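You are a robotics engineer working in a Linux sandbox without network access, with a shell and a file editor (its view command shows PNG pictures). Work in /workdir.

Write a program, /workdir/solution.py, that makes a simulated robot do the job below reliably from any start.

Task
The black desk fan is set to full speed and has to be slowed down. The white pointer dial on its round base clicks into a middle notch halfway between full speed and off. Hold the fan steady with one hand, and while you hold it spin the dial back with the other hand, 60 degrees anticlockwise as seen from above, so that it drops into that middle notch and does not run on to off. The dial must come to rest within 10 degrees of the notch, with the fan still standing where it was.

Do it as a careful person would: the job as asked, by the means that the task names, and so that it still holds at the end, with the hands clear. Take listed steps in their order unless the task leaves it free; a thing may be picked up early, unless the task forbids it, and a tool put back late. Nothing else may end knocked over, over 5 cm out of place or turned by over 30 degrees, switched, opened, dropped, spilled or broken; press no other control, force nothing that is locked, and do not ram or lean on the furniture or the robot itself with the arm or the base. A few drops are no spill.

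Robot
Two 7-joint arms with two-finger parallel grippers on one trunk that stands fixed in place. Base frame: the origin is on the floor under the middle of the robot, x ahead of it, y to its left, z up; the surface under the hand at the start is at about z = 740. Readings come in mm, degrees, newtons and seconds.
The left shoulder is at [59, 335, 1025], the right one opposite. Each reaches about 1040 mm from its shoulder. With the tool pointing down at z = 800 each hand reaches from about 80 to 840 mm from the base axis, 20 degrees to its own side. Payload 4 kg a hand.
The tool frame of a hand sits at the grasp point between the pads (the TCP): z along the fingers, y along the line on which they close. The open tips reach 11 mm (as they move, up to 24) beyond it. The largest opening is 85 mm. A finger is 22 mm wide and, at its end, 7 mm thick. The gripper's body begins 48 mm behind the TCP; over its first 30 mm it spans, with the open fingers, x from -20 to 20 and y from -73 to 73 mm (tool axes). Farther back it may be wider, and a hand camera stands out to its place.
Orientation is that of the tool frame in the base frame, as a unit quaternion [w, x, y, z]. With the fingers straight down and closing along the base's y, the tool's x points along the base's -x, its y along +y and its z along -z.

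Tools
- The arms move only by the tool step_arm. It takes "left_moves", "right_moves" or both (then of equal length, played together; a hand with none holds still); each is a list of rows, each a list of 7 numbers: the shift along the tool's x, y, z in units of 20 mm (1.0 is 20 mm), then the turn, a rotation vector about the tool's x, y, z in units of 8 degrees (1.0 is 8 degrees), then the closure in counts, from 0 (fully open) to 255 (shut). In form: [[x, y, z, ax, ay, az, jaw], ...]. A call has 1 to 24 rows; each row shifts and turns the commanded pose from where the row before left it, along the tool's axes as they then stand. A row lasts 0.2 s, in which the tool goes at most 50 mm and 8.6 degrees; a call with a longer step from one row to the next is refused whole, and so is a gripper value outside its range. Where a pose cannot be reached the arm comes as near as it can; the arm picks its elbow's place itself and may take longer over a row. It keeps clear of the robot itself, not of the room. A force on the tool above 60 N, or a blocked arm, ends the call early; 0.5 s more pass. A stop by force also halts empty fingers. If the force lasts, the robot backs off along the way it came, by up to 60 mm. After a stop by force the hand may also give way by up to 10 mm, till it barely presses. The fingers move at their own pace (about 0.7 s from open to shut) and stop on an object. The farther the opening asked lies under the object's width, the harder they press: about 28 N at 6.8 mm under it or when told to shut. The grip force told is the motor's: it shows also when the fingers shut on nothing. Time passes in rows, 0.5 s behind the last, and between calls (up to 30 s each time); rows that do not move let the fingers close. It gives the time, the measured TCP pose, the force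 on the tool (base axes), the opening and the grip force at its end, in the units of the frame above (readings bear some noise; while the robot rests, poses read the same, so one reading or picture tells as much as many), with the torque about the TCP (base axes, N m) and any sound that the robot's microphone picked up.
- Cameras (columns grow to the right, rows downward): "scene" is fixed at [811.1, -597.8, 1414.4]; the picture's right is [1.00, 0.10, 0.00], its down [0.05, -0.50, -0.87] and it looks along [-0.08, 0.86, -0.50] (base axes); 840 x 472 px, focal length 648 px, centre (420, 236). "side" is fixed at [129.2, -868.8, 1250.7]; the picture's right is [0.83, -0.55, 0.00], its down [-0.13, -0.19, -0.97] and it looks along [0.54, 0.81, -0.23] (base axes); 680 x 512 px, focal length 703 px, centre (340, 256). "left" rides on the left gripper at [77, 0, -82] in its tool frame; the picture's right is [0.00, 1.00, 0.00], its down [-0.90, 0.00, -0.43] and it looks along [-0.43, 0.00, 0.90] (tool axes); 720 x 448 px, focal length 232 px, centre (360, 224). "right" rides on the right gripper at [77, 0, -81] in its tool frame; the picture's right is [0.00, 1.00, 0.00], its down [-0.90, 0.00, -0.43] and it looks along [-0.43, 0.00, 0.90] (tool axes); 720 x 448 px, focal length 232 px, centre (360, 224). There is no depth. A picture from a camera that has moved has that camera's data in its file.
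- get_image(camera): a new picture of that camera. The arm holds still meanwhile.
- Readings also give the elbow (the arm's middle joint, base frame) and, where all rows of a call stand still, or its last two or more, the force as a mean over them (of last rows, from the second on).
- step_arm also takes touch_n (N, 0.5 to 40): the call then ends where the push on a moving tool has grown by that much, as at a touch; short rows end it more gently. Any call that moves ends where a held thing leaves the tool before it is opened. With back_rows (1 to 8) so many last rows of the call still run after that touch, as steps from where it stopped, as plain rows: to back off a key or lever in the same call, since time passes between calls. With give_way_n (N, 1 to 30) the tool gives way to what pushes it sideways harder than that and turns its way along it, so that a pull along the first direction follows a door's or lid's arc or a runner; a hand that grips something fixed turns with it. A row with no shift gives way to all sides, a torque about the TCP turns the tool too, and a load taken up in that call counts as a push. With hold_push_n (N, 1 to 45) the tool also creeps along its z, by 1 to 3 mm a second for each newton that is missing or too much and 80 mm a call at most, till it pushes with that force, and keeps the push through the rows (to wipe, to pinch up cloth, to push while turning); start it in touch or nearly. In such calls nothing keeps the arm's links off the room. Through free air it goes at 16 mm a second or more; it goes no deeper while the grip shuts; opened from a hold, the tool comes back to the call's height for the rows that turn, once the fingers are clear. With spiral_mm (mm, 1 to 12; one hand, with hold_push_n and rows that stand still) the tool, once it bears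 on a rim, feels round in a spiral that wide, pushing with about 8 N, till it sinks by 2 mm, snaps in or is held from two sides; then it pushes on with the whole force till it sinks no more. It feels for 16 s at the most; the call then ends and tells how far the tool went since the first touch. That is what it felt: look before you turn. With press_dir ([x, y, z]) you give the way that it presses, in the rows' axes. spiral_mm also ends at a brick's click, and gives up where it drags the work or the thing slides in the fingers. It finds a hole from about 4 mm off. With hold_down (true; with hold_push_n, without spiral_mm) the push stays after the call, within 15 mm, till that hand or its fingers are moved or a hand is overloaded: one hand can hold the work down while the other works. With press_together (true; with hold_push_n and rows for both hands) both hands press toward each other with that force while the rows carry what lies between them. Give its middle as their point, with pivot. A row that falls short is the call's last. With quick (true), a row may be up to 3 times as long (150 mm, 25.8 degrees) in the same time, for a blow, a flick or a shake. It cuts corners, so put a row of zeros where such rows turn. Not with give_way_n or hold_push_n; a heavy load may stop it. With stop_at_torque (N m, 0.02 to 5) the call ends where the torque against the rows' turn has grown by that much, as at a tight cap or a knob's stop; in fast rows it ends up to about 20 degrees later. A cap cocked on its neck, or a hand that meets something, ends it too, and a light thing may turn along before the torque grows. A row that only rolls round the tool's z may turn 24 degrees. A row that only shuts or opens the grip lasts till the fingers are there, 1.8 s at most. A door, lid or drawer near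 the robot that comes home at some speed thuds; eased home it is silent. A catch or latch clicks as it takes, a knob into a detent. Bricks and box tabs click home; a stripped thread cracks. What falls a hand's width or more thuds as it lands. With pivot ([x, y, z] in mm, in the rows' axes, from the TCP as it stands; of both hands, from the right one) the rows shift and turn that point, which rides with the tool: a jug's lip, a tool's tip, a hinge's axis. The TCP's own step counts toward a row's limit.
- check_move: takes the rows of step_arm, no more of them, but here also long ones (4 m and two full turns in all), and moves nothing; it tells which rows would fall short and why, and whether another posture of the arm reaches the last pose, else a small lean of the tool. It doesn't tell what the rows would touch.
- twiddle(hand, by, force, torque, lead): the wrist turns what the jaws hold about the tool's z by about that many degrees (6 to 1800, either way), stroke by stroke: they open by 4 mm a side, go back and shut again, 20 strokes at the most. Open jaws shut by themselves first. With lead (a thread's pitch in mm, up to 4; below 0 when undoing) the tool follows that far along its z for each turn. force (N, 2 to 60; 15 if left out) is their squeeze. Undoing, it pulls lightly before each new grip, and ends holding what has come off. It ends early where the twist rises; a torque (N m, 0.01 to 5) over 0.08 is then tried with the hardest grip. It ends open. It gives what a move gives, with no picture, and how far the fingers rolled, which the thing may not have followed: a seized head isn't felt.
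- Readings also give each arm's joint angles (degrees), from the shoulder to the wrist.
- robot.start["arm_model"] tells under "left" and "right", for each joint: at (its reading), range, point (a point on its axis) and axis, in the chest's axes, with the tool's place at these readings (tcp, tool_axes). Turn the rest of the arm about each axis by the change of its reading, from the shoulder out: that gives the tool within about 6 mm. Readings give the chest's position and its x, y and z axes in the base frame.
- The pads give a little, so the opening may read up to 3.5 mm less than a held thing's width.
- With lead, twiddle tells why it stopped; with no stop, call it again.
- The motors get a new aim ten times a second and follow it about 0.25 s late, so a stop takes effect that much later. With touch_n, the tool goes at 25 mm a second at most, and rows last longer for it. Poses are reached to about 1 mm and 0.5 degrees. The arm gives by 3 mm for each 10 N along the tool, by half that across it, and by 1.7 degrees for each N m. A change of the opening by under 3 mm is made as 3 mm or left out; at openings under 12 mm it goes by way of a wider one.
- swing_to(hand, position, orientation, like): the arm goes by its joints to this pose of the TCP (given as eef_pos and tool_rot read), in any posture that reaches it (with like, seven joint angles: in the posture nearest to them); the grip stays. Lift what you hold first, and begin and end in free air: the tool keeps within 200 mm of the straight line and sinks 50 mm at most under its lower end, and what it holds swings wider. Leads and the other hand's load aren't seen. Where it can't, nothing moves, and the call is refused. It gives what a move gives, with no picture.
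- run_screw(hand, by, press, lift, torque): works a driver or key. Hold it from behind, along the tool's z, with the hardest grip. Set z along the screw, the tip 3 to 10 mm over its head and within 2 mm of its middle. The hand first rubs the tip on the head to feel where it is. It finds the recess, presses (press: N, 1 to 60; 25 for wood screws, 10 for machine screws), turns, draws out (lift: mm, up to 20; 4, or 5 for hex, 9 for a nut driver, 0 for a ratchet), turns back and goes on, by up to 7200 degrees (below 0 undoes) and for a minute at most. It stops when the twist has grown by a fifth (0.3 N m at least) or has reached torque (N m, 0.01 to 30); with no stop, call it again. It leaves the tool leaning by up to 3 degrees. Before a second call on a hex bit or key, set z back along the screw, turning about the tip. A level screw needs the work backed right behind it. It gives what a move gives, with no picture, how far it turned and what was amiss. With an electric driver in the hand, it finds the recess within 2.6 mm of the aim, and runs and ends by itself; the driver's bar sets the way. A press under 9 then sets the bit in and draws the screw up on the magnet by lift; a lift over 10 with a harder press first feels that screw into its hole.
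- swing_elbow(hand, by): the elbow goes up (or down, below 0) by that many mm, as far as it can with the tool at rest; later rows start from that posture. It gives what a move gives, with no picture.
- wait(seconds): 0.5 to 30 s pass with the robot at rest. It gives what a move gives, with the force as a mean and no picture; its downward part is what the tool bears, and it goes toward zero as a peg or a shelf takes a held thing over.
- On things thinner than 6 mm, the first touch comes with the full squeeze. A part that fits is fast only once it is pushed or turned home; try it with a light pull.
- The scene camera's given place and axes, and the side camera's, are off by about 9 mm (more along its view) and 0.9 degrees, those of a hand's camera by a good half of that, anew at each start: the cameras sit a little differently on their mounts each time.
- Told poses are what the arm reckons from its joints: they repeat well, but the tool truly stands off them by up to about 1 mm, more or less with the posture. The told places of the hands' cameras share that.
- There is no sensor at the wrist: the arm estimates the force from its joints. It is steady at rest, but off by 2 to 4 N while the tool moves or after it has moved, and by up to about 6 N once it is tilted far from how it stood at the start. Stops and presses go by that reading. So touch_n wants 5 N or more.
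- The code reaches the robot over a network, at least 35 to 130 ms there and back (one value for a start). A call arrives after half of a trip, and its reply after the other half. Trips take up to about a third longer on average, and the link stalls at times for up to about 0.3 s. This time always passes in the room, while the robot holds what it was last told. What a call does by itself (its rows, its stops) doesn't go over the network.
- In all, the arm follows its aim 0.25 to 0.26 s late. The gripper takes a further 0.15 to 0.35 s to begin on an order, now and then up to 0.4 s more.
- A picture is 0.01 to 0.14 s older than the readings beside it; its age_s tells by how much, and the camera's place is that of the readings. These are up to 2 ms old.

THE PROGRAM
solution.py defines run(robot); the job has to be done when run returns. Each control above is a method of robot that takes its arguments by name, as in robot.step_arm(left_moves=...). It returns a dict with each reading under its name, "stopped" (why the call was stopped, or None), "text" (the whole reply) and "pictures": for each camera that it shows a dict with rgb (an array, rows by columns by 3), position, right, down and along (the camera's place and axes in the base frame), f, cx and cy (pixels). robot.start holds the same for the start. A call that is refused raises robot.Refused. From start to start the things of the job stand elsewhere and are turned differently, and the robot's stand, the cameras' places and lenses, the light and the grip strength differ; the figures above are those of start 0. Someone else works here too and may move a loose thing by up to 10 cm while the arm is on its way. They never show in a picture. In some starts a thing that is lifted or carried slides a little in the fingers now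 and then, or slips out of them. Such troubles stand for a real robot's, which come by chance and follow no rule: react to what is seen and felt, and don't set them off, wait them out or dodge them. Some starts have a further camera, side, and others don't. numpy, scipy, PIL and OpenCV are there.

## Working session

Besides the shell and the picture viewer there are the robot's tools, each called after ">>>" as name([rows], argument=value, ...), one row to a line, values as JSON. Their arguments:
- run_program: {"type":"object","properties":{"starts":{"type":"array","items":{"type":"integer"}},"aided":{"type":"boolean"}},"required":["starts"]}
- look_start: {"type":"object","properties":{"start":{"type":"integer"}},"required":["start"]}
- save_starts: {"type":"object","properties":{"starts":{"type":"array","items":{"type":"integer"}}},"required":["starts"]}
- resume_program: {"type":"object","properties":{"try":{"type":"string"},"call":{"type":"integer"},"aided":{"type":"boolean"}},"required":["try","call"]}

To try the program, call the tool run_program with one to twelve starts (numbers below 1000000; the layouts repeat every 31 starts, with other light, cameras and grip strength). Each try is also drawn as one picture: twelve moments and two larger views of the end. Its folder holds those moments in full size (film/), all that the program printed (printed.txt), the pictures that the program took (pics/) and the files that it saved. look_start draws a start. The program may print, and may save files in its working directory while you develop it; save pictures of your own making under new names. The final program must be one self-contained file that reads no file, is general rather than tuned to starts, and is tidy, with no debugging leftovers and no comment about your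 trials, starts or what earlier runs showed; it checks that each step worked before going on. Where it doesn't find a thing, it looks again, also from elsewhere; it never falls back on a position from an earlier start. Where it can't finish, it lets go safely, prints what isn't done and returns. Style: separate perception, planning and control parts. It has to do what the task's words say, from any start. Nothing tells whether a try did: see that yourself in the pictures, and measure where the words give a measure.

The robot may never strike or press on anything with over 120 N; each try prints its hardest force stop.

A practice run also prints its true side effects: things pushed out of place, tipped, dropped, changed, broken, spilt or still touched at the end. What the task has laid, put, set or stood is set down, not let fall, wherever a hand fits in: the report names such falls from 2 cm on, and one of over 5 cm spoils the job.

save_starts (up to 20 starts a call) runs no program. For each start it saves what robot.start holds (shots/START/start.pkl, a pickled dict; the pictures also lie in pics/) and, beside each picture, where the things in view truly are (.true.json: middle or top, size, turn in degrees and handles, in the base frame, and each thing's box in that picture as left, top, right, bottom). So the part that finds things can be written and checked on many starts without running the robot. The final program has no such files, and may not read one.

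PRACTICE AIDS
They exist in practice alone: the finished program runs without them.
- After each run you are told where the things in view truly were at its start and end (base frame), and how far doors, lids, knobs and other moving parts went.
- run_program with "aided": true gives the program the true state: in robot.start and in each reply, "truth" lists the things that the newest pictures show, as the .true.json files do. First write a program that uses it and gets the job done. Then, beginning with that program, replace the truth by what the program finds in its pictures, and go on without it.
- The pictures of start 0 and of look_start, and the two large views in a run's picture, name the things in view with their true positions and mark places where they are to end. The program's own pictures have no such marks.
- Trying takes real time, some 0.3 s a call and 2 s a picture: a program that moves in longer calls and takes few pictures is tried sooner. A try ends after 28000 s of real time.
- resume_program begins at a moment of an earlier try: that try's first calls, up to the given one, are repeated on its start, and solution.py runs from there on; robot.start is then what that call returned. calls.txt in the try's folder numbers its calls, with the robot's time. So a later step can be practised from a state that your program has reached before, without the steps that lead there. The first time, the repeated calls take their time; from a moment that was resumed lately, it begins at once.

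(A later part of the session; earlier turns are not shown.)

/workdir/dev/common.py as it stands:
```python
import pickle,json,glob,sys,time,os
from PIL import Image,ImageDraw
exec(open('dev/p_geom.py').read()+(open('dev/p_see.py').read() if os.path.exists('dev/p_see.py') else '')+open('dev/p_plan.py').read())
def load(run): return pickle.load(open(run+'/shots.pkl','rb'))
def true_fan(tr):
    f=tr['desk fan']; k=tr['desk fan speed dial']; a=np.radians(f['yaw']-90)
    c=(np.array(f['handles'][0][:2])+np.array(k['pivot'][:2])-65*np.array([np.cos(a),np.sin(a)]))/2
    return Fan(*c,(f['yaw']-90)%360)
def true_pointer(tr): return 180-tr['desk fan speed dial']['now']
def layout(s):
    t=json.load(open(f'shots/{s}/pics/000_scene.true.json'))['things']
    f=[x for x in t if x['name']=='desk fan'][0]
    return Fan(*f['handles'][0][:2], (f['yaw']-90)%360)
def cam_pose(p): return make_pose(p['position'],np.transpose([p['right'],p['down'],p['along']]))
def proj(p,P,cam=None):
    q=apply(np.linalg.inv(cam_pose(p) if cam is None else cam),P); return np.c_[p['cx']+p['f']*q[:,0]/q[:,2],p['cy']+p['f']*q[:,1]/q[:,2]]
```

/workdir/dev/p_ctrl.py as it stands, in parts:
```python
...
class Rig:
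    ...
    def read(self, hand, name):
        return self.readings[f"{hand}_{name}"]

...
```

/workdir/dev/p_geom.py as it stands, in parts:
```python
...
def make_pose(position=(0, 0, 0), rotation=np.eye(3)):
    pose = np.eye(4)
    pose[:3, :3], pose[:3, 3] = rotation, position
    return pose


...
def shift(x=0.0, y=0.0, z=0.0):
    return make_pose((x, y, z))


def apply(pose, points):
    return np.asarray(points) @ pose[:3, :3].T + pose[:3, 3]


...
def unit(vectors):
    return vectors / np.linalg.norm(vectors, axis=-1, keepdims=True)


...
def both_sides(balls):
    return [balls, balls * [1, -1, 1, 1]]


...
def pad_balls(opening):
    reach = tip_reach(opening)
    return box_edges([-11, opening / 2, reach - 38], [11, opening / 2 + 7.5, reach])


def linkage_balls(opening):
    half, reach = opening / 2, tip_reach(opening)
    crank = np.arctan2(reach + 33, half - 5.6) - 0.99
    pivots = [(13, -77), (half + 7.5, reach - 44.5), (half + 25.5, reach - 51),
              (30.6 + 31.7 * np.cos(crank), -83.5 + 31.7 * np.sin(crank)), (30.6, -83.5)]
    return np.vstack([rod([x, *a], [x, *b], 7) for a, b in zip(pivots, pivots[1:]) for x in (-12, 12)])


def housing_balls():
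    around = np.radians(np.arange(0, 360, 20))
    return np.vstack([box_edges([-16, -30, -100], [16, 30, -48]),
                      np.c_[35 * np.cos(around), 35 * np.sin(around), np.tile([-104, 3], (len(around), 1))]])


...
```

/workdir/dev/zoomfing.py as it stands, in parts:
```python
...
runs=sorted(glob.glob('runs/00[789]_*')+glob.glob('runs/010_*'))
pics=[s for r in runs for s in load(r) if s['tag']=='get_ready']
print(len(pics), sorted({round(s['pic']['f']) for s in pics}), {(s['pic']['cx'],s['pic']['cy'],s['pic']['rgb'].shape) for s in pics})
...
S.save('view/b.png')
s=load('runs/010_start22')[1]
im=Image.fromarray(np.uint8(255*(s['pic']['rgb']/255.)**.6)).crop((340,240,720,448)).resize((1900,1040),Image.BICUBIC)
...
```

View /workdir/view/b.png

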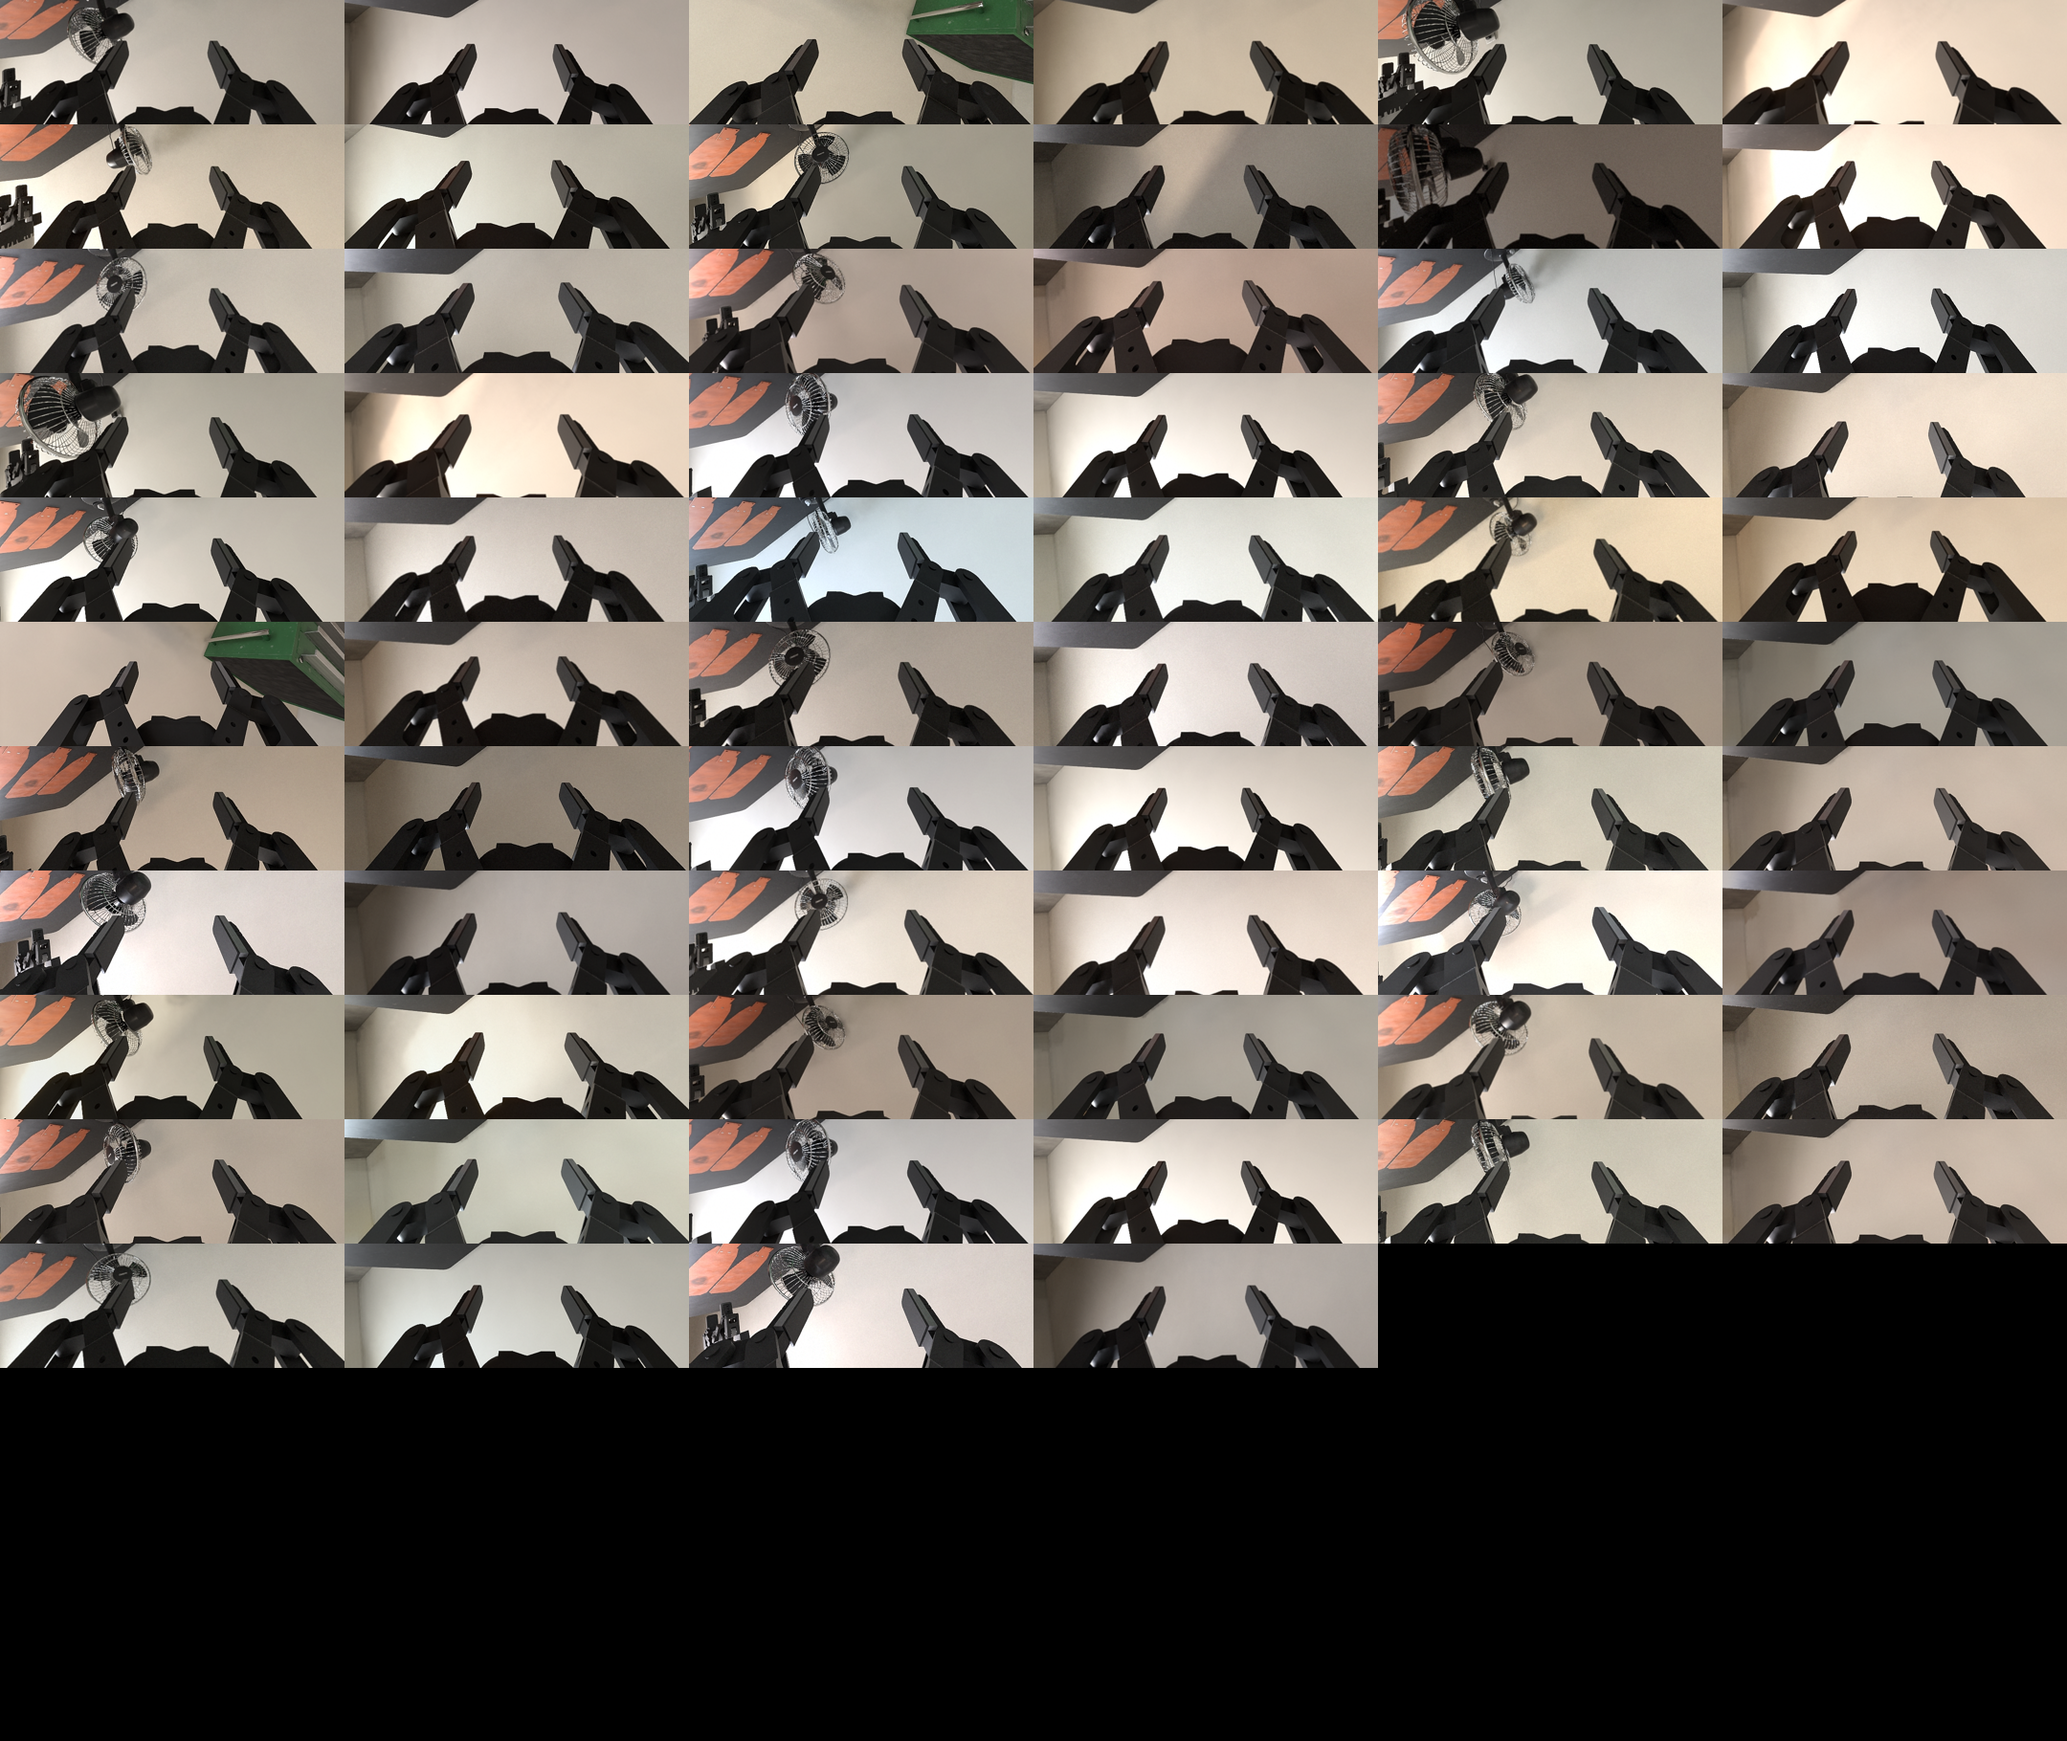

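View /workdir/view/c.png

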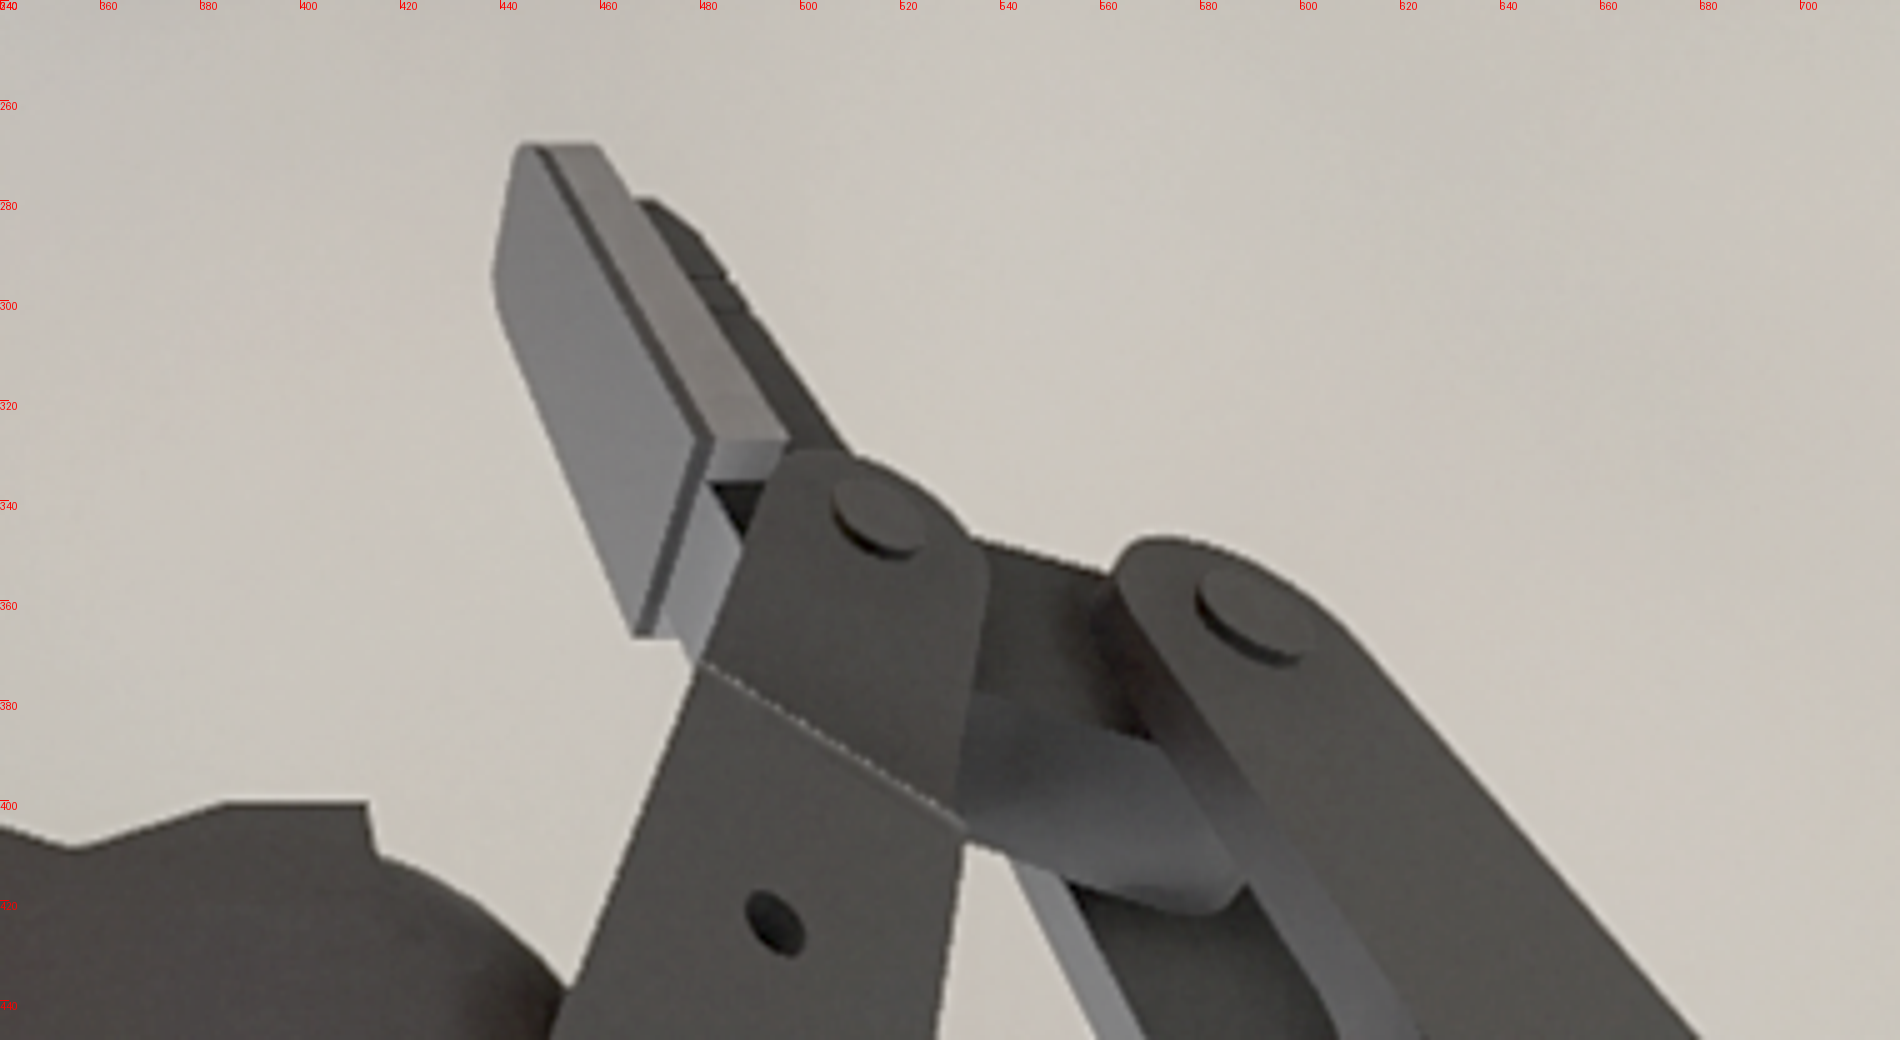

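```bash
cd /workdir; cat > dev/cal.py <<'E'
exec(open('dev/common.py').read())
from scipy.ndimage import gaussian_filter
RUNS=sorted(glob.glob('runs/00[789]_*')+glob.glob('runs/01*_*'))
NOM=shift(77,0,-81.5)@make_pose(rotation=Rotation.from_euler('xyz',[-25.5,0,90],degrees=True).as_matrix())
def dpose(v): return make_pose(v[:3],Rotation.from_rotvec(v[3:6],degrees=True).as_matrix())
def mountof(v): return shift(*v[:3])@NOM@make_pose(rotation=Rotation.from_rotvec(v[3:6],degrees=True).as_matrix())
def gray(p): return gaussian_filter(p['rgb'].astype(np.float32).mean(2),.6)
def pix(q): return np.stack([359.5+232*q[...,0]/q[...,2],223.5+232*q[...,1]/q[...,2]],-1)
def offsets(g,u,n,reach,sign):
    t=np.arange(-reach-1,reach+1.01,.5); tang=np.c_[-n[:,1],n[:,0]]
    prof=0
    for a in (-1,0,1):
        P=u[:,None]+t[None,:,None]*n[:,None]+a*tang[:,None]; prof=prof+map_coordinates(g,[P[...,1],P[...,0]],order=1,mode='nearest')/3
    d=prof[:,2:]-prof[:,:-2]; d=np.where(sign[:,None]==0,np.abs(d),sign[:,None]*d); t=t[1:-1]
    k=np.clip(np.argmax(d*np.exp(-.5*(t/reach)**2),1),1,len(t)-2); i=np.arange(len(u)); a,b,c=d[i,k-1],d[i,k],d[i,k+1]
    sub=np.clip(.5*(a-c)/np.minimum(a-2*b+c,-1e-6),-1,1)
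    ok=(u[:,0]>reach+2)&(u[:,0]<718-reach)&(u[:,1]>reach+2)&(u[:,1]<446-reach)&(k>1)&(k<len(t)-2)
    return t[k]+.5*sub,b*ok
def fingers(s,mount):
    m=np.zeros((448,720),np.uint8); inv=np.linalg.inv(mount); op=s['opening']
    for part in both_sides(pad_balls(op))+both_sides(linkage_balls(op))+[housing_balls()[:-18]]:
        q=apply(inv,part[:,:3]); k=q[:,2]>8; q=q[k]; r=232*(part[k,3]+2.5)/q[:,2]; u=pix(q)
        pts=np.vstack([u+r[:,None]*np.array([np.cos(a),np.sin(a)]) for a in np.arange(8)*np.pi/4])
        cv2.fillConvexPoly(m,cv2.convexHull(pts.astype(np.int32)),1)
    return m
def fan_edges(eye,G):
    """eye in fan frame -> points, tangents(so that outward normal is on the right), sign, class"""
    P,T,S,C=[],[],[],[]
    def sides(cx,r,zs,sg,c):
        d=eye[:2]-[cx,0]; a0=np.arctan2(d[1],d[0]); r=np.broadcast_to(r,len(zs)); da=np.arccos(r/np.hypot(*d))
        for sd in (1,-1):
            a=a0+sd*da; P.append(np.c_[cx+r*np.cos(a),r*np.sin(a),zs]); T.append(np.tile([0,0,sd],(len(zs),1))); S.append(np.full(len(zs),sg)); C.append(np.full(len(zs),c))
    def ring(cx,r,z,angs,sg,c):
        d=eye[:2]-[cx,0]; a=np.arctan2(d[1],d[0])+np.radians(angs)
        P.append(np.c_[cx+r*np.cos(a),r*np.sin(a),np.full(len(a),z)]); T.append(np.c_[-np.sin(a),np.cos(a),0*a]); S.append(np.full(len(a),sg)); C.append(np.full(len(a),c))
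    zs=np.arange(58,160,4.); sides(0,G['cr']+G['ct']*(zs-100)/100,zs,0,0)
    sides(G['dx'],G['dr']+G['dt']*(np.arange(38,49,1.5)-37)/10,np.arange(38,49,1.5),-1,1)
    ring(G['dx'],G['dr'],G['dz'],np.arange(-80,81,8),-1,2)
    ring(0,G['br'],G['bz'],np.arange(-75,76,5),0,3)
    ring(0,G['fr'],G['fz'],np.r_[100:165:5,200:265:5],0,4)
    return np.vstack(P),np.vstack(T),np.concatenate(S),np.concatenate(C)
def project_edges(s,mount,fan,G):
    X=np.linalg.inv(s['tool']@mount)@fan.pose; eye=np.linalg.inv(X)[:3,3]
    P,T,S,C=fan_edges(eye,G); q=apply(X,P); n=np.cross(q,T@X[:3,:3].T)[:,:2]
    return pix(q),-unit(n),S,C,q[:,2]
G0=dict(cr=15.5,ct=0.,dx=65.,dr=16.,dt=0.,dz=36.,br=106.,bz=1.,fr=104.,fz=11.)
def overlay(s,mount,fan,G,scale=2):
    u,n,S,C,z=project_edges(s,mount,fan,G); im=Image.fromarray(np.uint8(255*(s['pic']['rgb']/255.)**.65)).resize((720*scale,448*scale),Image.BICUBIC); d=ImageDraw.Draw(im)
    for p,m in zip((u+.5)*scale,n): d.line([*p,*(p+4*m)],fill=(255,0,0))
    return im
if __name__=='__main__':
    sh=load('runs/010_start28'); s=[x for x in sh if x['tag']=='go_in_dial'][1]
    im=overlay(s,NOM,true_fan(s['truth']),G0); m=fingers(s,NOM)
    a=np.array(im); a[cv2.resize(cv2.morphologyEx(m,cv2.MORPH_GRADIENT,np.ones((2,2))),None,fx=2,fy=2)>0]=(0,255,0); Image.fromarray(a).save('view/b.png')
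E
python dev/cal.py
```

```text
(no output)
```

View /workdir/view/b.png

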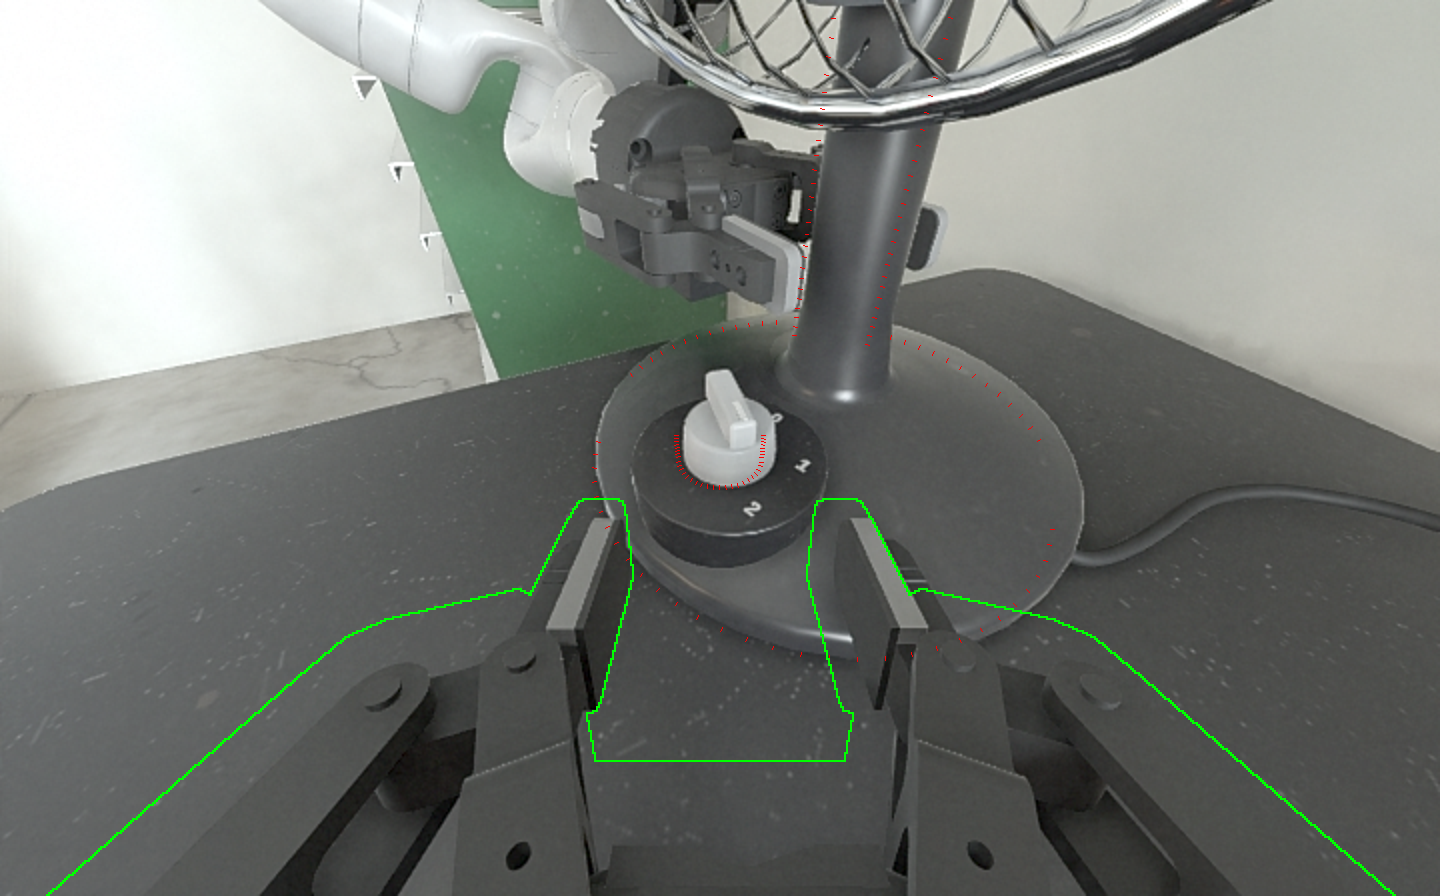

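```bash
cd /workdir; cat > dev/cal_fing.py <<'E'
exec(open('dev/cal.py').read().split("if __name__")[0])
from scipy.sparse import lil_matrix
SK=[(r,s) for r in RUNS for s in load(r) if s['tag']=='get_ready']
GR=[gray(s['pic']) for r,s in SK]
def samples(seg,n=8):
    t=np.linspace(0,1,n)[None,:,None]; P=(seg[:,:1]*(1-t)+seg[:,1:]*t).reshape(-1,3); T=np.repeat(seg[:,1]-seg[:,0],n,0)
    return np.vstack([P,P*[1,-1,1]]),np.vstack([T,-T*[1,-1,1]])
def fproj(seg,v):
    X=np.linalg.inv(mountof(v)); P,T=samples(seg); q=apply(X,P); return pix(q),unit(np.cross(q,T@X[:3,:3].T)[:,:2])
def coarse(g,seg):
    L=np.log(g+10); gx,gy=[gaussian_filter(L,3,order=o) for o in ((0,1),(1,0))]
    grid=np.stack(np.meshgrid(*[np.arange(-12,12.1,1.5)]*3),-1).reshape(-1,3)
    P,T=samples(seg); R=NOM[:3,:3]; q=(P[None]-grid[:,None]-NOM[:3,3])@R; u=pix(q); n=unit(np.cross(q,T@R)[...,:2])
    ui=np.clip(u.round().astype(int),0,[719,447]); sc=np.clip(gx[ui[...,1],ui[...,0]]*n[...,0]+gy[ui[...,1],ui[...,0]]*n[...,1],-.1,.1)*(u[...,1]<446)
    return np.r_[grid[sc.sum(1).argmax()],0,0,0]
def fit(g,seg,v,reaches=(6,3,2),rot=.3):
    for reach in reaches:
        u,n=fproj(seg,v); d,w=offsets(g,u,n,reach,np.ones(len(u))); tg=u+d[:,None]*n; k=w>4
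        v=least_squares(lambda v:np.r_[((fproj(seg,v)[0]-tg)*n).sum(1)[k]/.4,v[:3]/4,v[3:]/rot],v,loss='cauchy').x
    return v,tg,n,k
if __name__=='__main__':
    tip=11.
    pad=np.array([[[8,42.6,tip],[-7,42.6,tip]],[[-11,42.6,7],[-11,42.6,-24]],[[11,49,tip],[11,44,tip]]],float)
    i=[j for j,(r,s) in enumerate(SK) if r=='runs/010_start22' and s['cam']=='right'][0]
    u,n=fproj(pad,np.zeros(6)); print(n[[0,8,16,24,32,40]].round(1))
    v=fit(GR[i],pad,coarse(GR[i],pad),rot=.01)[0]; print(v)
    M=mountof(v)
    def back(u,w,x):
        d=M[:3,:3]@[(u-360)/232,(w-224)/232,1]; return M[:3,3]+d*(x-M[0,3])/d[0]
    extra=[((509,329),(491,303),6.5),((478,375),(458,427),19.5),((560,353.7),(537,348.3),6.5),((668,434),(614,370),13.5),((411,400),(387,400),25),((382,401),(360,408),25)]
    seg=np.vstack([pad]+[[[back(*a,x),back(*b,x)]] for a,b,x in extra]); print(seg.round(1))
    V=np.array([fit(g,seg,coarse(g,seg),rot=.01)[0] for g in GR]); print(V.mean(0).round(2),V.std(0).round(2))
    pickle.dump((seg,V),open('dev/fing0.pkl','wb'))
E
python dev/cal_fing.py
```

```text
[[-1.  -0.2]
 [-0.9  0.4]
 [ 0.  -1. ]
 [ 1.  -0.2]
 [ 0.9  0.4]
 [ 0.  -1. ]]
[ 3.70494378e+00  1.31680706e+00 -1.95993192e+00  6.08801701e-05
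  1.19443301e-04  5.41231473e-04]
[[[  8.   42.6  11. ]
  [ -7.   42.6  11. ]]

 [[-11.   42.6   7. ]
  [-11.   42.6 -24. ]]

 [[ 11.   49.   11. ]
  [ 11.   44.   11. ]]

 [[  6.5  58.1 -20.9]
  [  6.5  58.1  -7.4]]

 [[ 19.5  31.9 -46. ]
  [ 19.5  22.5 -57.1]]

 [[  6.5  69.7 -30.9]
  [  6.5  63.2 -28.9]]

 [[ 13.5  72.8 -55.8]
  [ 13.5  75.  -40.9]]

 [[ 25.   12.3 -54.7]
  [ 25.    7.1 -54.7]]

 [[ 25.    6.  -54.9]
  [ 25.    1.3 -56.2]]]
[3.45 0.31 0.57 0.04 0.07 0.01] [4.34 3.29 4.72 0.37 0.2  0.22]
```

```bash
cd /workdir; cat > dev/cal_fan.py <<'E'
exec(open('dev/cal_fing.py').read().split("if __name__")[0])
seg,V=pickle.load(open('dev/fing0.pkl','rb'))
V=V-V.mean(0); V[:,3:]=0
keys=list(G0); G=dict(G0,br=109,fr=109,fz=8,cr=17)
DATA=[]
for (r,s0),v in zip(SK,V):
    sh=[s for s in load(r) if s['cam']==s0['cam'] and s['tag']!='get_ready']
    if r.endswith('009_start30') or r.endswith('008_start3'): sh=sh[:2]
    DATA.append(dict(run=r,cam=s0['cam'],v=v.copy(),shots=[dict(s,g=gray(s['pic']),fan=true_fan(s['truth']),m=fingers(s,mountof(v))) for s in sh]))
def measure(D,reach):
    for s in D['shots']:
        u,n,S,C,z=project_edges(s,mountof(D['v']),s['fan'],G); d,w=offsets(s['g'],u,n,reach,S)
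        ui=np.clip(u.round().astype(int),0,[719,447]); s['k']=(w>4)&(s['m'][ui[:,1],ui[:,0]]==0)&(z>20); s['tg']=u+d[:,None]*n; s['n']=n; s['C']=C; s['sig']=np.hypot(.4,.7*232/z)
def resid(D,v,G):
    M=mountof(v); return np.concatenate([(((project_edges(s,M,s['fan'],G)[0]-s['tg'])*s['n']).sum(1)/s['sig'])[s['k']] for s in D['shots']])
for it,reach in enumerate((8,6,4,3,3)):
    for D in DATA:
        measure(D,reach)
        D['v']=least_squares(lambda v:np.r_[resid(D,v,G),v[:3]/2,v[3:]/.2],D['v'],loss='cauchy').x
    r=least_squares(lambda g:np.concatenate([resid(D,D['v'],dict(zip(keys,g))) for D in DATA]),[G[k] for k in keys],loss='cauchy',max_nfev=4)
    G=dict(zip(keys,r.x)); VV=np.array([D['v'] for D in DATA])
    print(it,{k:round(float(x),2) for k,x in G.items()},VV.mean(0).round(2),VV.std(0).round(2),'diff',(VV-V).std(0).round(2),np.median(np.abs(r.fun)),flush=True)
pickle.dump((G,VV),open('dev/fan0.pkl','wb'))
E
time python dev/cal_fan.py
```

```text
Traceback (most recent call last):
  File "/workdir/dev/cal_fan.py", line 1, in <module>
    exec(open('dev/cal_fing.py').read().split("if __name__")[0])
    ~~~~^^^^^^^^^^^^^^^^^^^^^^^^^^^^^^^^^^^^^^^^^^^^^^^^^^^^^^^^
  File "<string>", line 1
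    exec(open('dev/cal.py').read().split("
                                         ^
SyntaxError: unterminated string literal (detected at line 1)

real	0m0.061s
user	0m0.055s
sys	0m0.004s
```

```bash
cd /workdir; python - <<'E'
for f in ('cal','cal_fing'):
    s=open(f'dev/{f}.py').read()
    s=s.replace('''exec(open('dev/cal.py').read().split("if __name__")[0])''',"exec(open('dev/cal.py').read())")
    s=s.replace("if __name__=='__main__':",f"if sys.argv[0].endswith('/{f}.py'):")
    open(f'dev/{f}.py','w').write(s)
s=open('dev/cal_fan.py').read().replace('''.read().split("if __name__")[0])''','.read())'); open('dev/cal_fan.py','w').write(s)
E
time python dev/cal_fan.py
```

```text
0 {'cr': 16.96, 'ct': -0.96, 'dx': 65.57, 'dr': 15.4, 'dt': -0.91, 'dz': 33.99, 'br': 108.67, 'bz': 1.43, 'fr': 107.36, 'fz': 8.95} [ 5.1  -0.4  -5.85 -0.76  0.13  0.04] [5.37 9.23 7.96 0.54 0.64 0.73] diff [3.66 8.64 5.83 0.54 0.64 0.73] 1.1674952491333923
1 {'cr': 16.85, 'ct': -0.89, 'dx': 65.37, 'dr': 14.8, 'dt': -0.76, 'dz': 33.69, 'br': 108.54, 'bz': 2.3, 'fr': 107.02, 'fz': 9.01} [ 4.17 -0.68 -4.75 -0.73  0.15  0.09] [ 5.08 10.48  7.34  0.53  0.7   0.82] diff [3.34 9.97 5.03 0.53 0.7  0.82] 1.031353051533146
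2 {'cr': 16.75, 'ct': -0.85, 'dx': 65.2, 'dr': 14.52, 'dt': -0.66, 'dz': 34.23, 'br': 108.09, 'bz': 1.89, 'fr': 106.53, 'fz': 9.26} [ 3.63 -0.96 -4.04 -0.7   0.16  0.14] [ 5.01 11.36  8.5   0.53  0.75  0.93] diff [ 3.13 10.91  6.34  0.53  0.75  0.93] 0.7892620290753372
3 {'cr': 16.69, 'ct': -0.85, 'dx': 65.21, 'dr': 14.55, 'dt': -0.96, 'dz': 36.1, 'br': 107.72, 'bz': 1.53, 'fr': 106.08, 'fz': 9.49} [ 3.06 -1.19 -3.46 -0.65  0.16  0.17] [ 4.95 11.67  9.1   0.53  0.75  1.07] diff [ 2.94 11.26  7.04  0.53  0.75  1.07] 0.6871878827127839
4 {'cr': 16.63, 'ct': -0.86, 'dx': 65.26, 'dr': 14.45, 'dt': -1.11, 'dz': 36.95, 'br': 107.43, 'bz': 1.38, 'fr': 105.77, 'fz': 9.61} [ 2.34 -1.74 -2.73 -0.61  0.19  0.19] [ 5.48 13.09  8.59  0.55  0.79  1.24] diff [ 3.84 12.77  6.42  0.55  0.79  1.24] 0.670258898000579
real	2m59.901s
user	2m59.081s
sys	0m3.317s
```

```bash
cd /workdir; cat > dev/t6.py <<'E'
exec(open('dev/cal_fing.py').read())
seg,V=pickle.load(open('dev/fing0.pkl','rb')); V=V-V.mean(0); V[:,3:]=0
G=dict(G0,br=109,fr=109,fz=8,cr=17)
S=Image.new('RGB',(1800,1200))
for j,i in enumerate((44,47,49,52,57,62)):
    r,s0=SK[i]; sh=[s for s in load(r) if s['cam']==s0['cam'] and s['tag'].startswith('go_in')]; s=sh[-2]
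    u,n,Sg,C,z=project_edges(s,mountof(V[i]),true_fan(s['truth']),G)
    if j==0: print([(c,u[C==c][[0,-1]].round(),n[C==c][[0,(C==c).sum()//2,-1]].round(1)) for c in range(5)])
    S.paste(overlay(s,mountof(V[i]),true_fan(s['truth']),G).crop((420,100,1020,700)),(600*(j%3),600*(j//3))); print(r,V[i].round(1))
S.save('view/b.png')
E
python dev/t6.py
```

```text
[(0, array([[318., 170.],
       [225.,  -8.]]), array([[-1. ,  0.1],
       [ 1. , -0.3],
       [ 1. , -0.3]])), (1, array([[384., 227.],
       [338., 215.]]), array([[-1. , -0.1],
       [ 1. , -0.1],
       [ 1. , -0.1]])), (2, array([[339., 229.],
       [383., 230.]]), array([[ 1. , -0.1],
       [ 0. , -1. ],
       [-1. , -0.2]])), (3, array([[170., 276.],
       [421., 225.]]), array([[ 1. ,  0. ],
       [-0.3, -1. ],
       [-0.9,  0.3]])), (4, array([[403., 193.],
       [179., 230.]]), array([[-0.6,  0.8],
       [ 0.3,  1. ],
       [ 0.8,  0.6]]))]
runs/010_start15 [-4.5 -2.5  3.6  0.   0.   0. ]
runs/010_start18 [ 0.1  1.3 -2.7  0.   0.   0. ]
runs/010_start21 [-2.6 -7.9 -0.6  0.   0.   0. ]
runs/010_start24 [-1.1  3.   6.8  0.   0.   0. ]
runs/010_start3 [ 7.7  0.9 -6.9  0.   0.   0. ]
runs/010_start6 [-3.3  3.2 11.9  0.   0.   0. ]
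```

View /workdir/view/b.png

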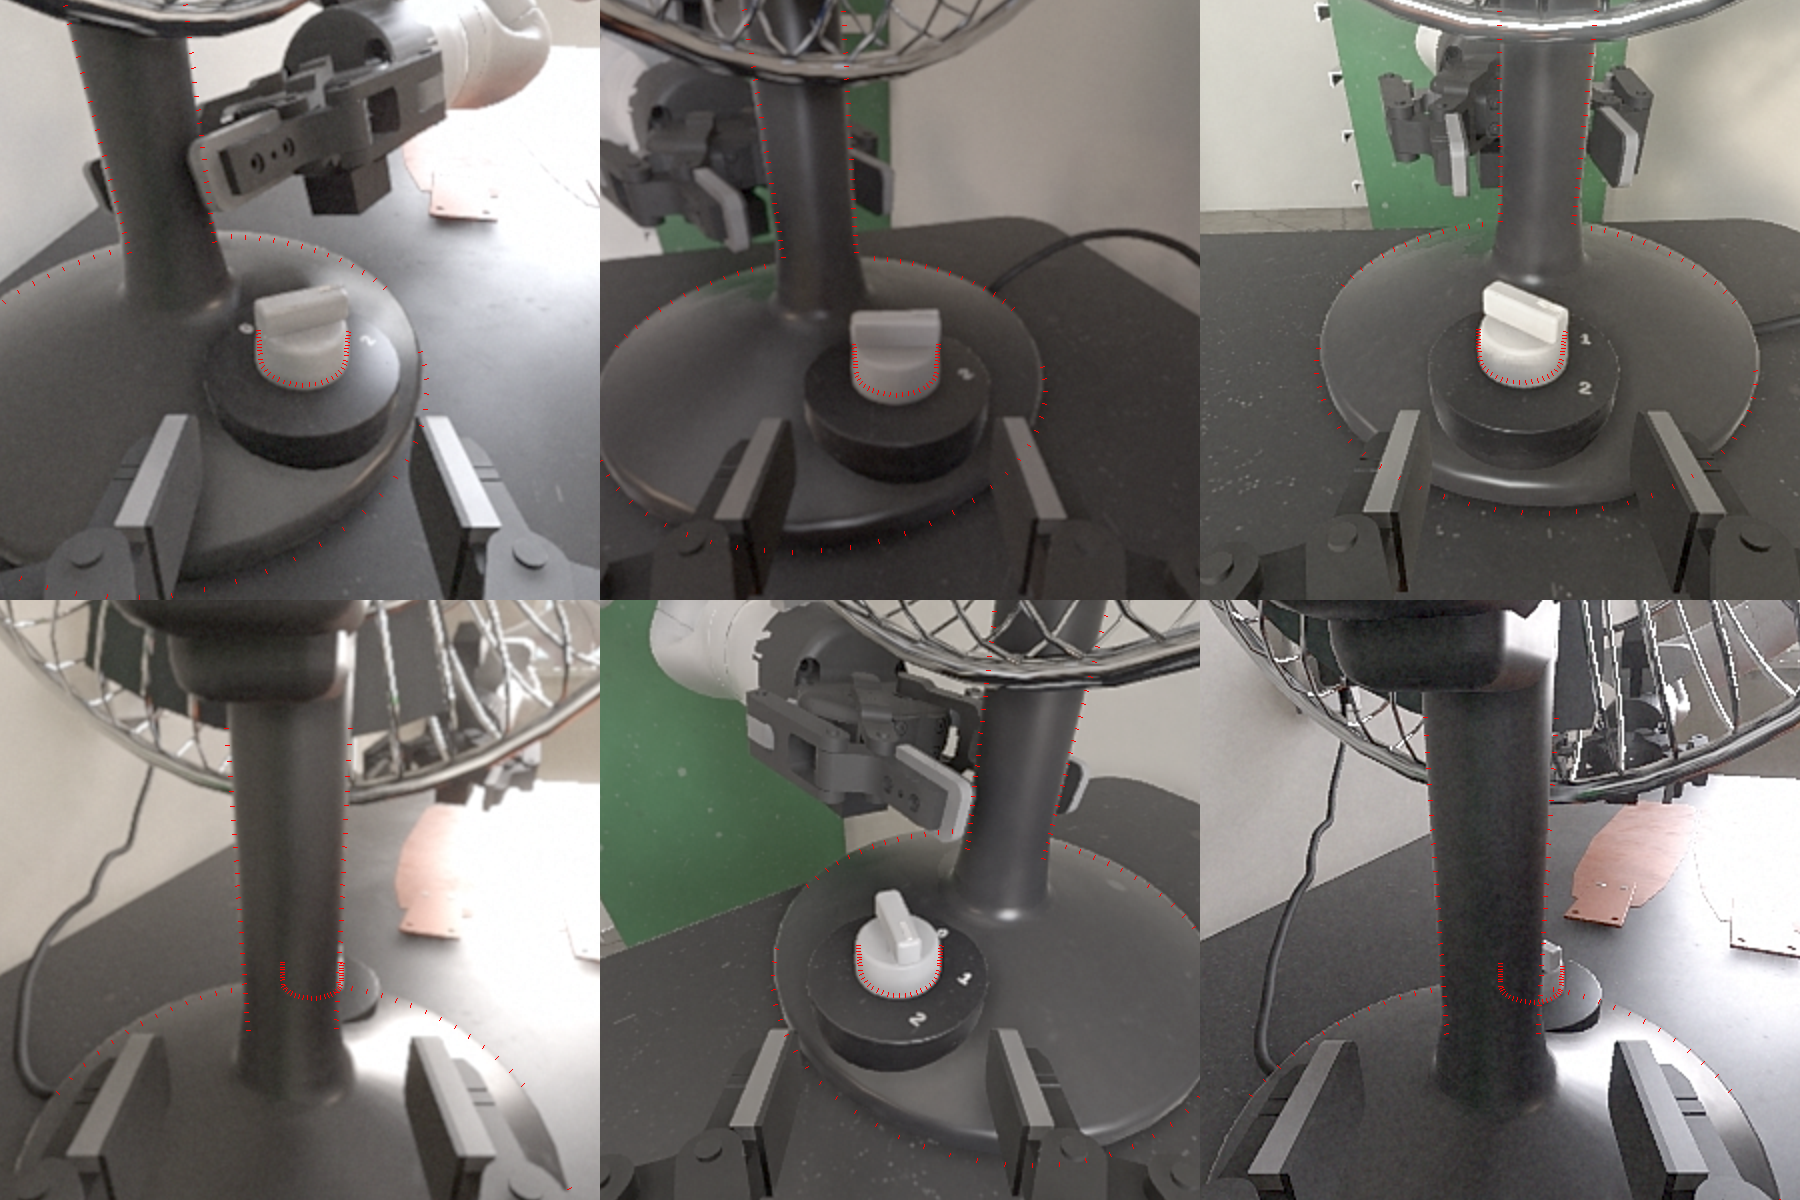

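```bash
cd /workdir; sed -i 's/return pix(q),-unit(n),S,C/return pix(q),unit(n),S,C/' dev/cal.py; python - <<'E'
s=open('dev/cal_fan.py').read()
s=s.replace("np.r_[resid(D,v,G),v[:3]/2,v[3:]/.2],D['v'],loss='cauchy')","np.r_[rob(resid(D,v,G)),(v[:3]-D['v0'][:3])/1,v[3:]/.15],D['v'],max_nfev=8)")
s=s.replace("v=v.copy(),","v=v.copy(),v0=v.copy(),").replace("for it,reach in enumerate((8,6,4,3,3)):","def rob(r): return np.sign(r)*np.sqrt(np.log1p(r*r))\nfor it,reach in enumerate((5,4,3,2.5)):")
s=s.replace("br=109,fr=109,fz=8,cr=17","br=107,fr=107,fz=10,cr=16.8")
open('dev/cal_fan.py','w').write(s)
E
time python dev/cal_fan.py
```

```text
0 {'cr': 16.62, 'ct': -0.85, 'dx': 65.28, 'dr': 16.15, 'dt': -0.51, 'dz': 35.7, 'br': 106.16, 'bz': 2.82, 'fr': 104.71, 'fz': 11.79} [ 1.35  0.41 -0.62 -0.23  0.05 -0.02] [4.3  3.55 4.96 0.28 0.33 0.25] diff [1.03 0.87 1.5  0.28 0.33 0.25] 0.6185211159913135
1 {'cr': 16.48, 'ct': -0.9, 'dx': 65.37, 'dr': 16.18, 'dt': -0.54, 'dz': 35.55, 'br': 105.98, 'bz': 3.14, 'fr': 104.21, 'fz': 12.21} [ 0.3   0.5   0.38 -0.13  0.04  0.03] [4.2  3.54 4.98 0.3  0.33 0.27] diff [0.85 0.97 0.96 0.3  0.33 0.27] 0.4975516147201279
2 {'cr': 16.43, 'ct': -0.9, 'dx': 65.38, 'dr': 16.19, 'dt': -0.58, 'dz': 35.53, 'br': 105.86, 'bz': 3.04, 'fr': 104.04, 'fz': 12.35} [-0.01  0.51  0.69 -0.1   0.03  0.04] [4.16 3.54 5.   0.31 0.33 0.27] diff [0.85 0.98 0.9  0.31 0.33 0.27] 0.46923979088291606
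3 {'cr': 16.41, 'ct': -0.91, 'dx': 65.38, 'dr': 16.19, 'dt': -0.58, 'dz': 35.53, 'br': 105.8, 'bz': 2.94, 'fr': 103.99, 'fz': 12.38} [-0.12  0.51  0.78 -0.09  0.03  0.04] [4.16 3.53 5.   0.31 0.33 0.27] diff [0.83 0.98 0.91 0.31 0.33 0.27] 0.4543334421820164
real	1m57.696s
user	1m59.387s
sys	0m3.229s
```

```bash
cd /workdir; cat > dev/cal_fing2.py <<'E'
exec(open('dev/cal_fing.py').read())
seg0,V0=pickle.load(open('dev/fing0.pkl','rb')); G,VT=pickle.load(open('dev/fan0.pkl','rb'))
def rob(r): return np.sign(r)*np.sqrt(np.log1p(r*r))
seg=seg0-[3.4,0,0]*np.ones((9,2,1)); V=V0.copy(); V[:,:3]-=V0[:,:3].mean(0); V[:,3:]=0
N=len(V)
for it,reach in enumerate((5,3,2,2)):
    obs=[]
    for g,v in zip(GR,V):
        u,n=fproj(seg,v); d,w=offsets(g,u,n,reach,np.ones(len(u))); obs.append((u+d[:,None]*n,n,w>6))
    def res(x):
        sg=x[:54].reshape(9,2,3); W=x[54:].reshape(N,6)
        return np.concatenate([np.r_[rob(((fproj(sg,v)[0]-tg)*n).sum(1)*k/.4),(v-vt)/[1,1,1,.2,.2,.2]] for v,vt,(tg,n,k) in zip(W,VT,obs)]+[(sg-seg).ravel()/5])
    J=lil_matrix((N*150+54,54+6*N)); J[:,:54]=1
    for i in range(N): J[150*i:150*i+150,54+6*i:60+6*i]=1
    r=least_squares(res,np.r_[seg.ravel(),V.ravel()],jac_sparsity=J,max_nfev=12,x_scale='jac')
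    seg=r.x[:54].reshape(9,2,3); V=r.x[54:].reshape(N,6); R=r.fun[:-54].reshape(N,150)[:,:144].reshape(N,2,9,8)
    print(it,(V-VT).mean(0).round(2),(V-VT).std(0).round(2),np.sqrt((R**2).mean((0,1,3))).round(2)*.4,flush=True)
print(seg.round(2).tolist()); pickle.dump((seg,V),open('dev/fing1.pkl','wb'))
E
time python dev/cal_fing2.py
```

```text
0 [-0.01 -0.02 -0.15 -0.01  0.01  0.01] [0.76 0.71 0.75 0.1  0.17 0.13] [0.284 0.172 0.276 0.168 0.48  0.248 0.108 0.168 0.16 ]
1 [-0.   -0.05  0.    0.    0.02  0.01] [0.74 0.66 0.78 0.1  0.09 0.12] [0.232 0.184 0.18  0.152 0.292 0.232 0.196 0.132 0.256]
2 [-0.   -0.05  0.    0.    0.02  0.01] [0.75 0.65 0.78 0.1  0.08 0.12] [0.208 0.228 0.18  0.144 0.216 0.196 0.192 0.176 0.068]
3 [-0.   -0.05  0.    0.    0.02  0.01] [0.74 0.65 0.77 0.09 0.08 0.12] [0.196 0.148 0.172 0.188 0.22  0.184 0.264 0.204 0.064]
[[[7.08, 41.68, 8.91], [-7.51, 41.74, 8.75]], [[-9.95, 41.64, 4.35], [-9.9, 41.6, -28.78]], [[9.97, 42.96, 7.28], [9.8, 42.82, 7.34]], [[7.4, 54.79, -26.15], [7.08, 54.84, -12.4]], [[16.65, 32.49, -45.53], [16.89, 22.19, -57.58]], [[7.24, 64.79, -33.98], [7.33, 58.63, -31.73]], [[12.25, 72.36, -41.07], [12.26, 71.79, -44.79]], [[10.19, 14.44, -49.03], [9.91, 6.84, -48.95]], [[10.09, 6.31, -49.4], [10.09, 1.32, -50.74]]]
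real	0m44.647s
user	0m44.020s
sys	0m0.652s
```

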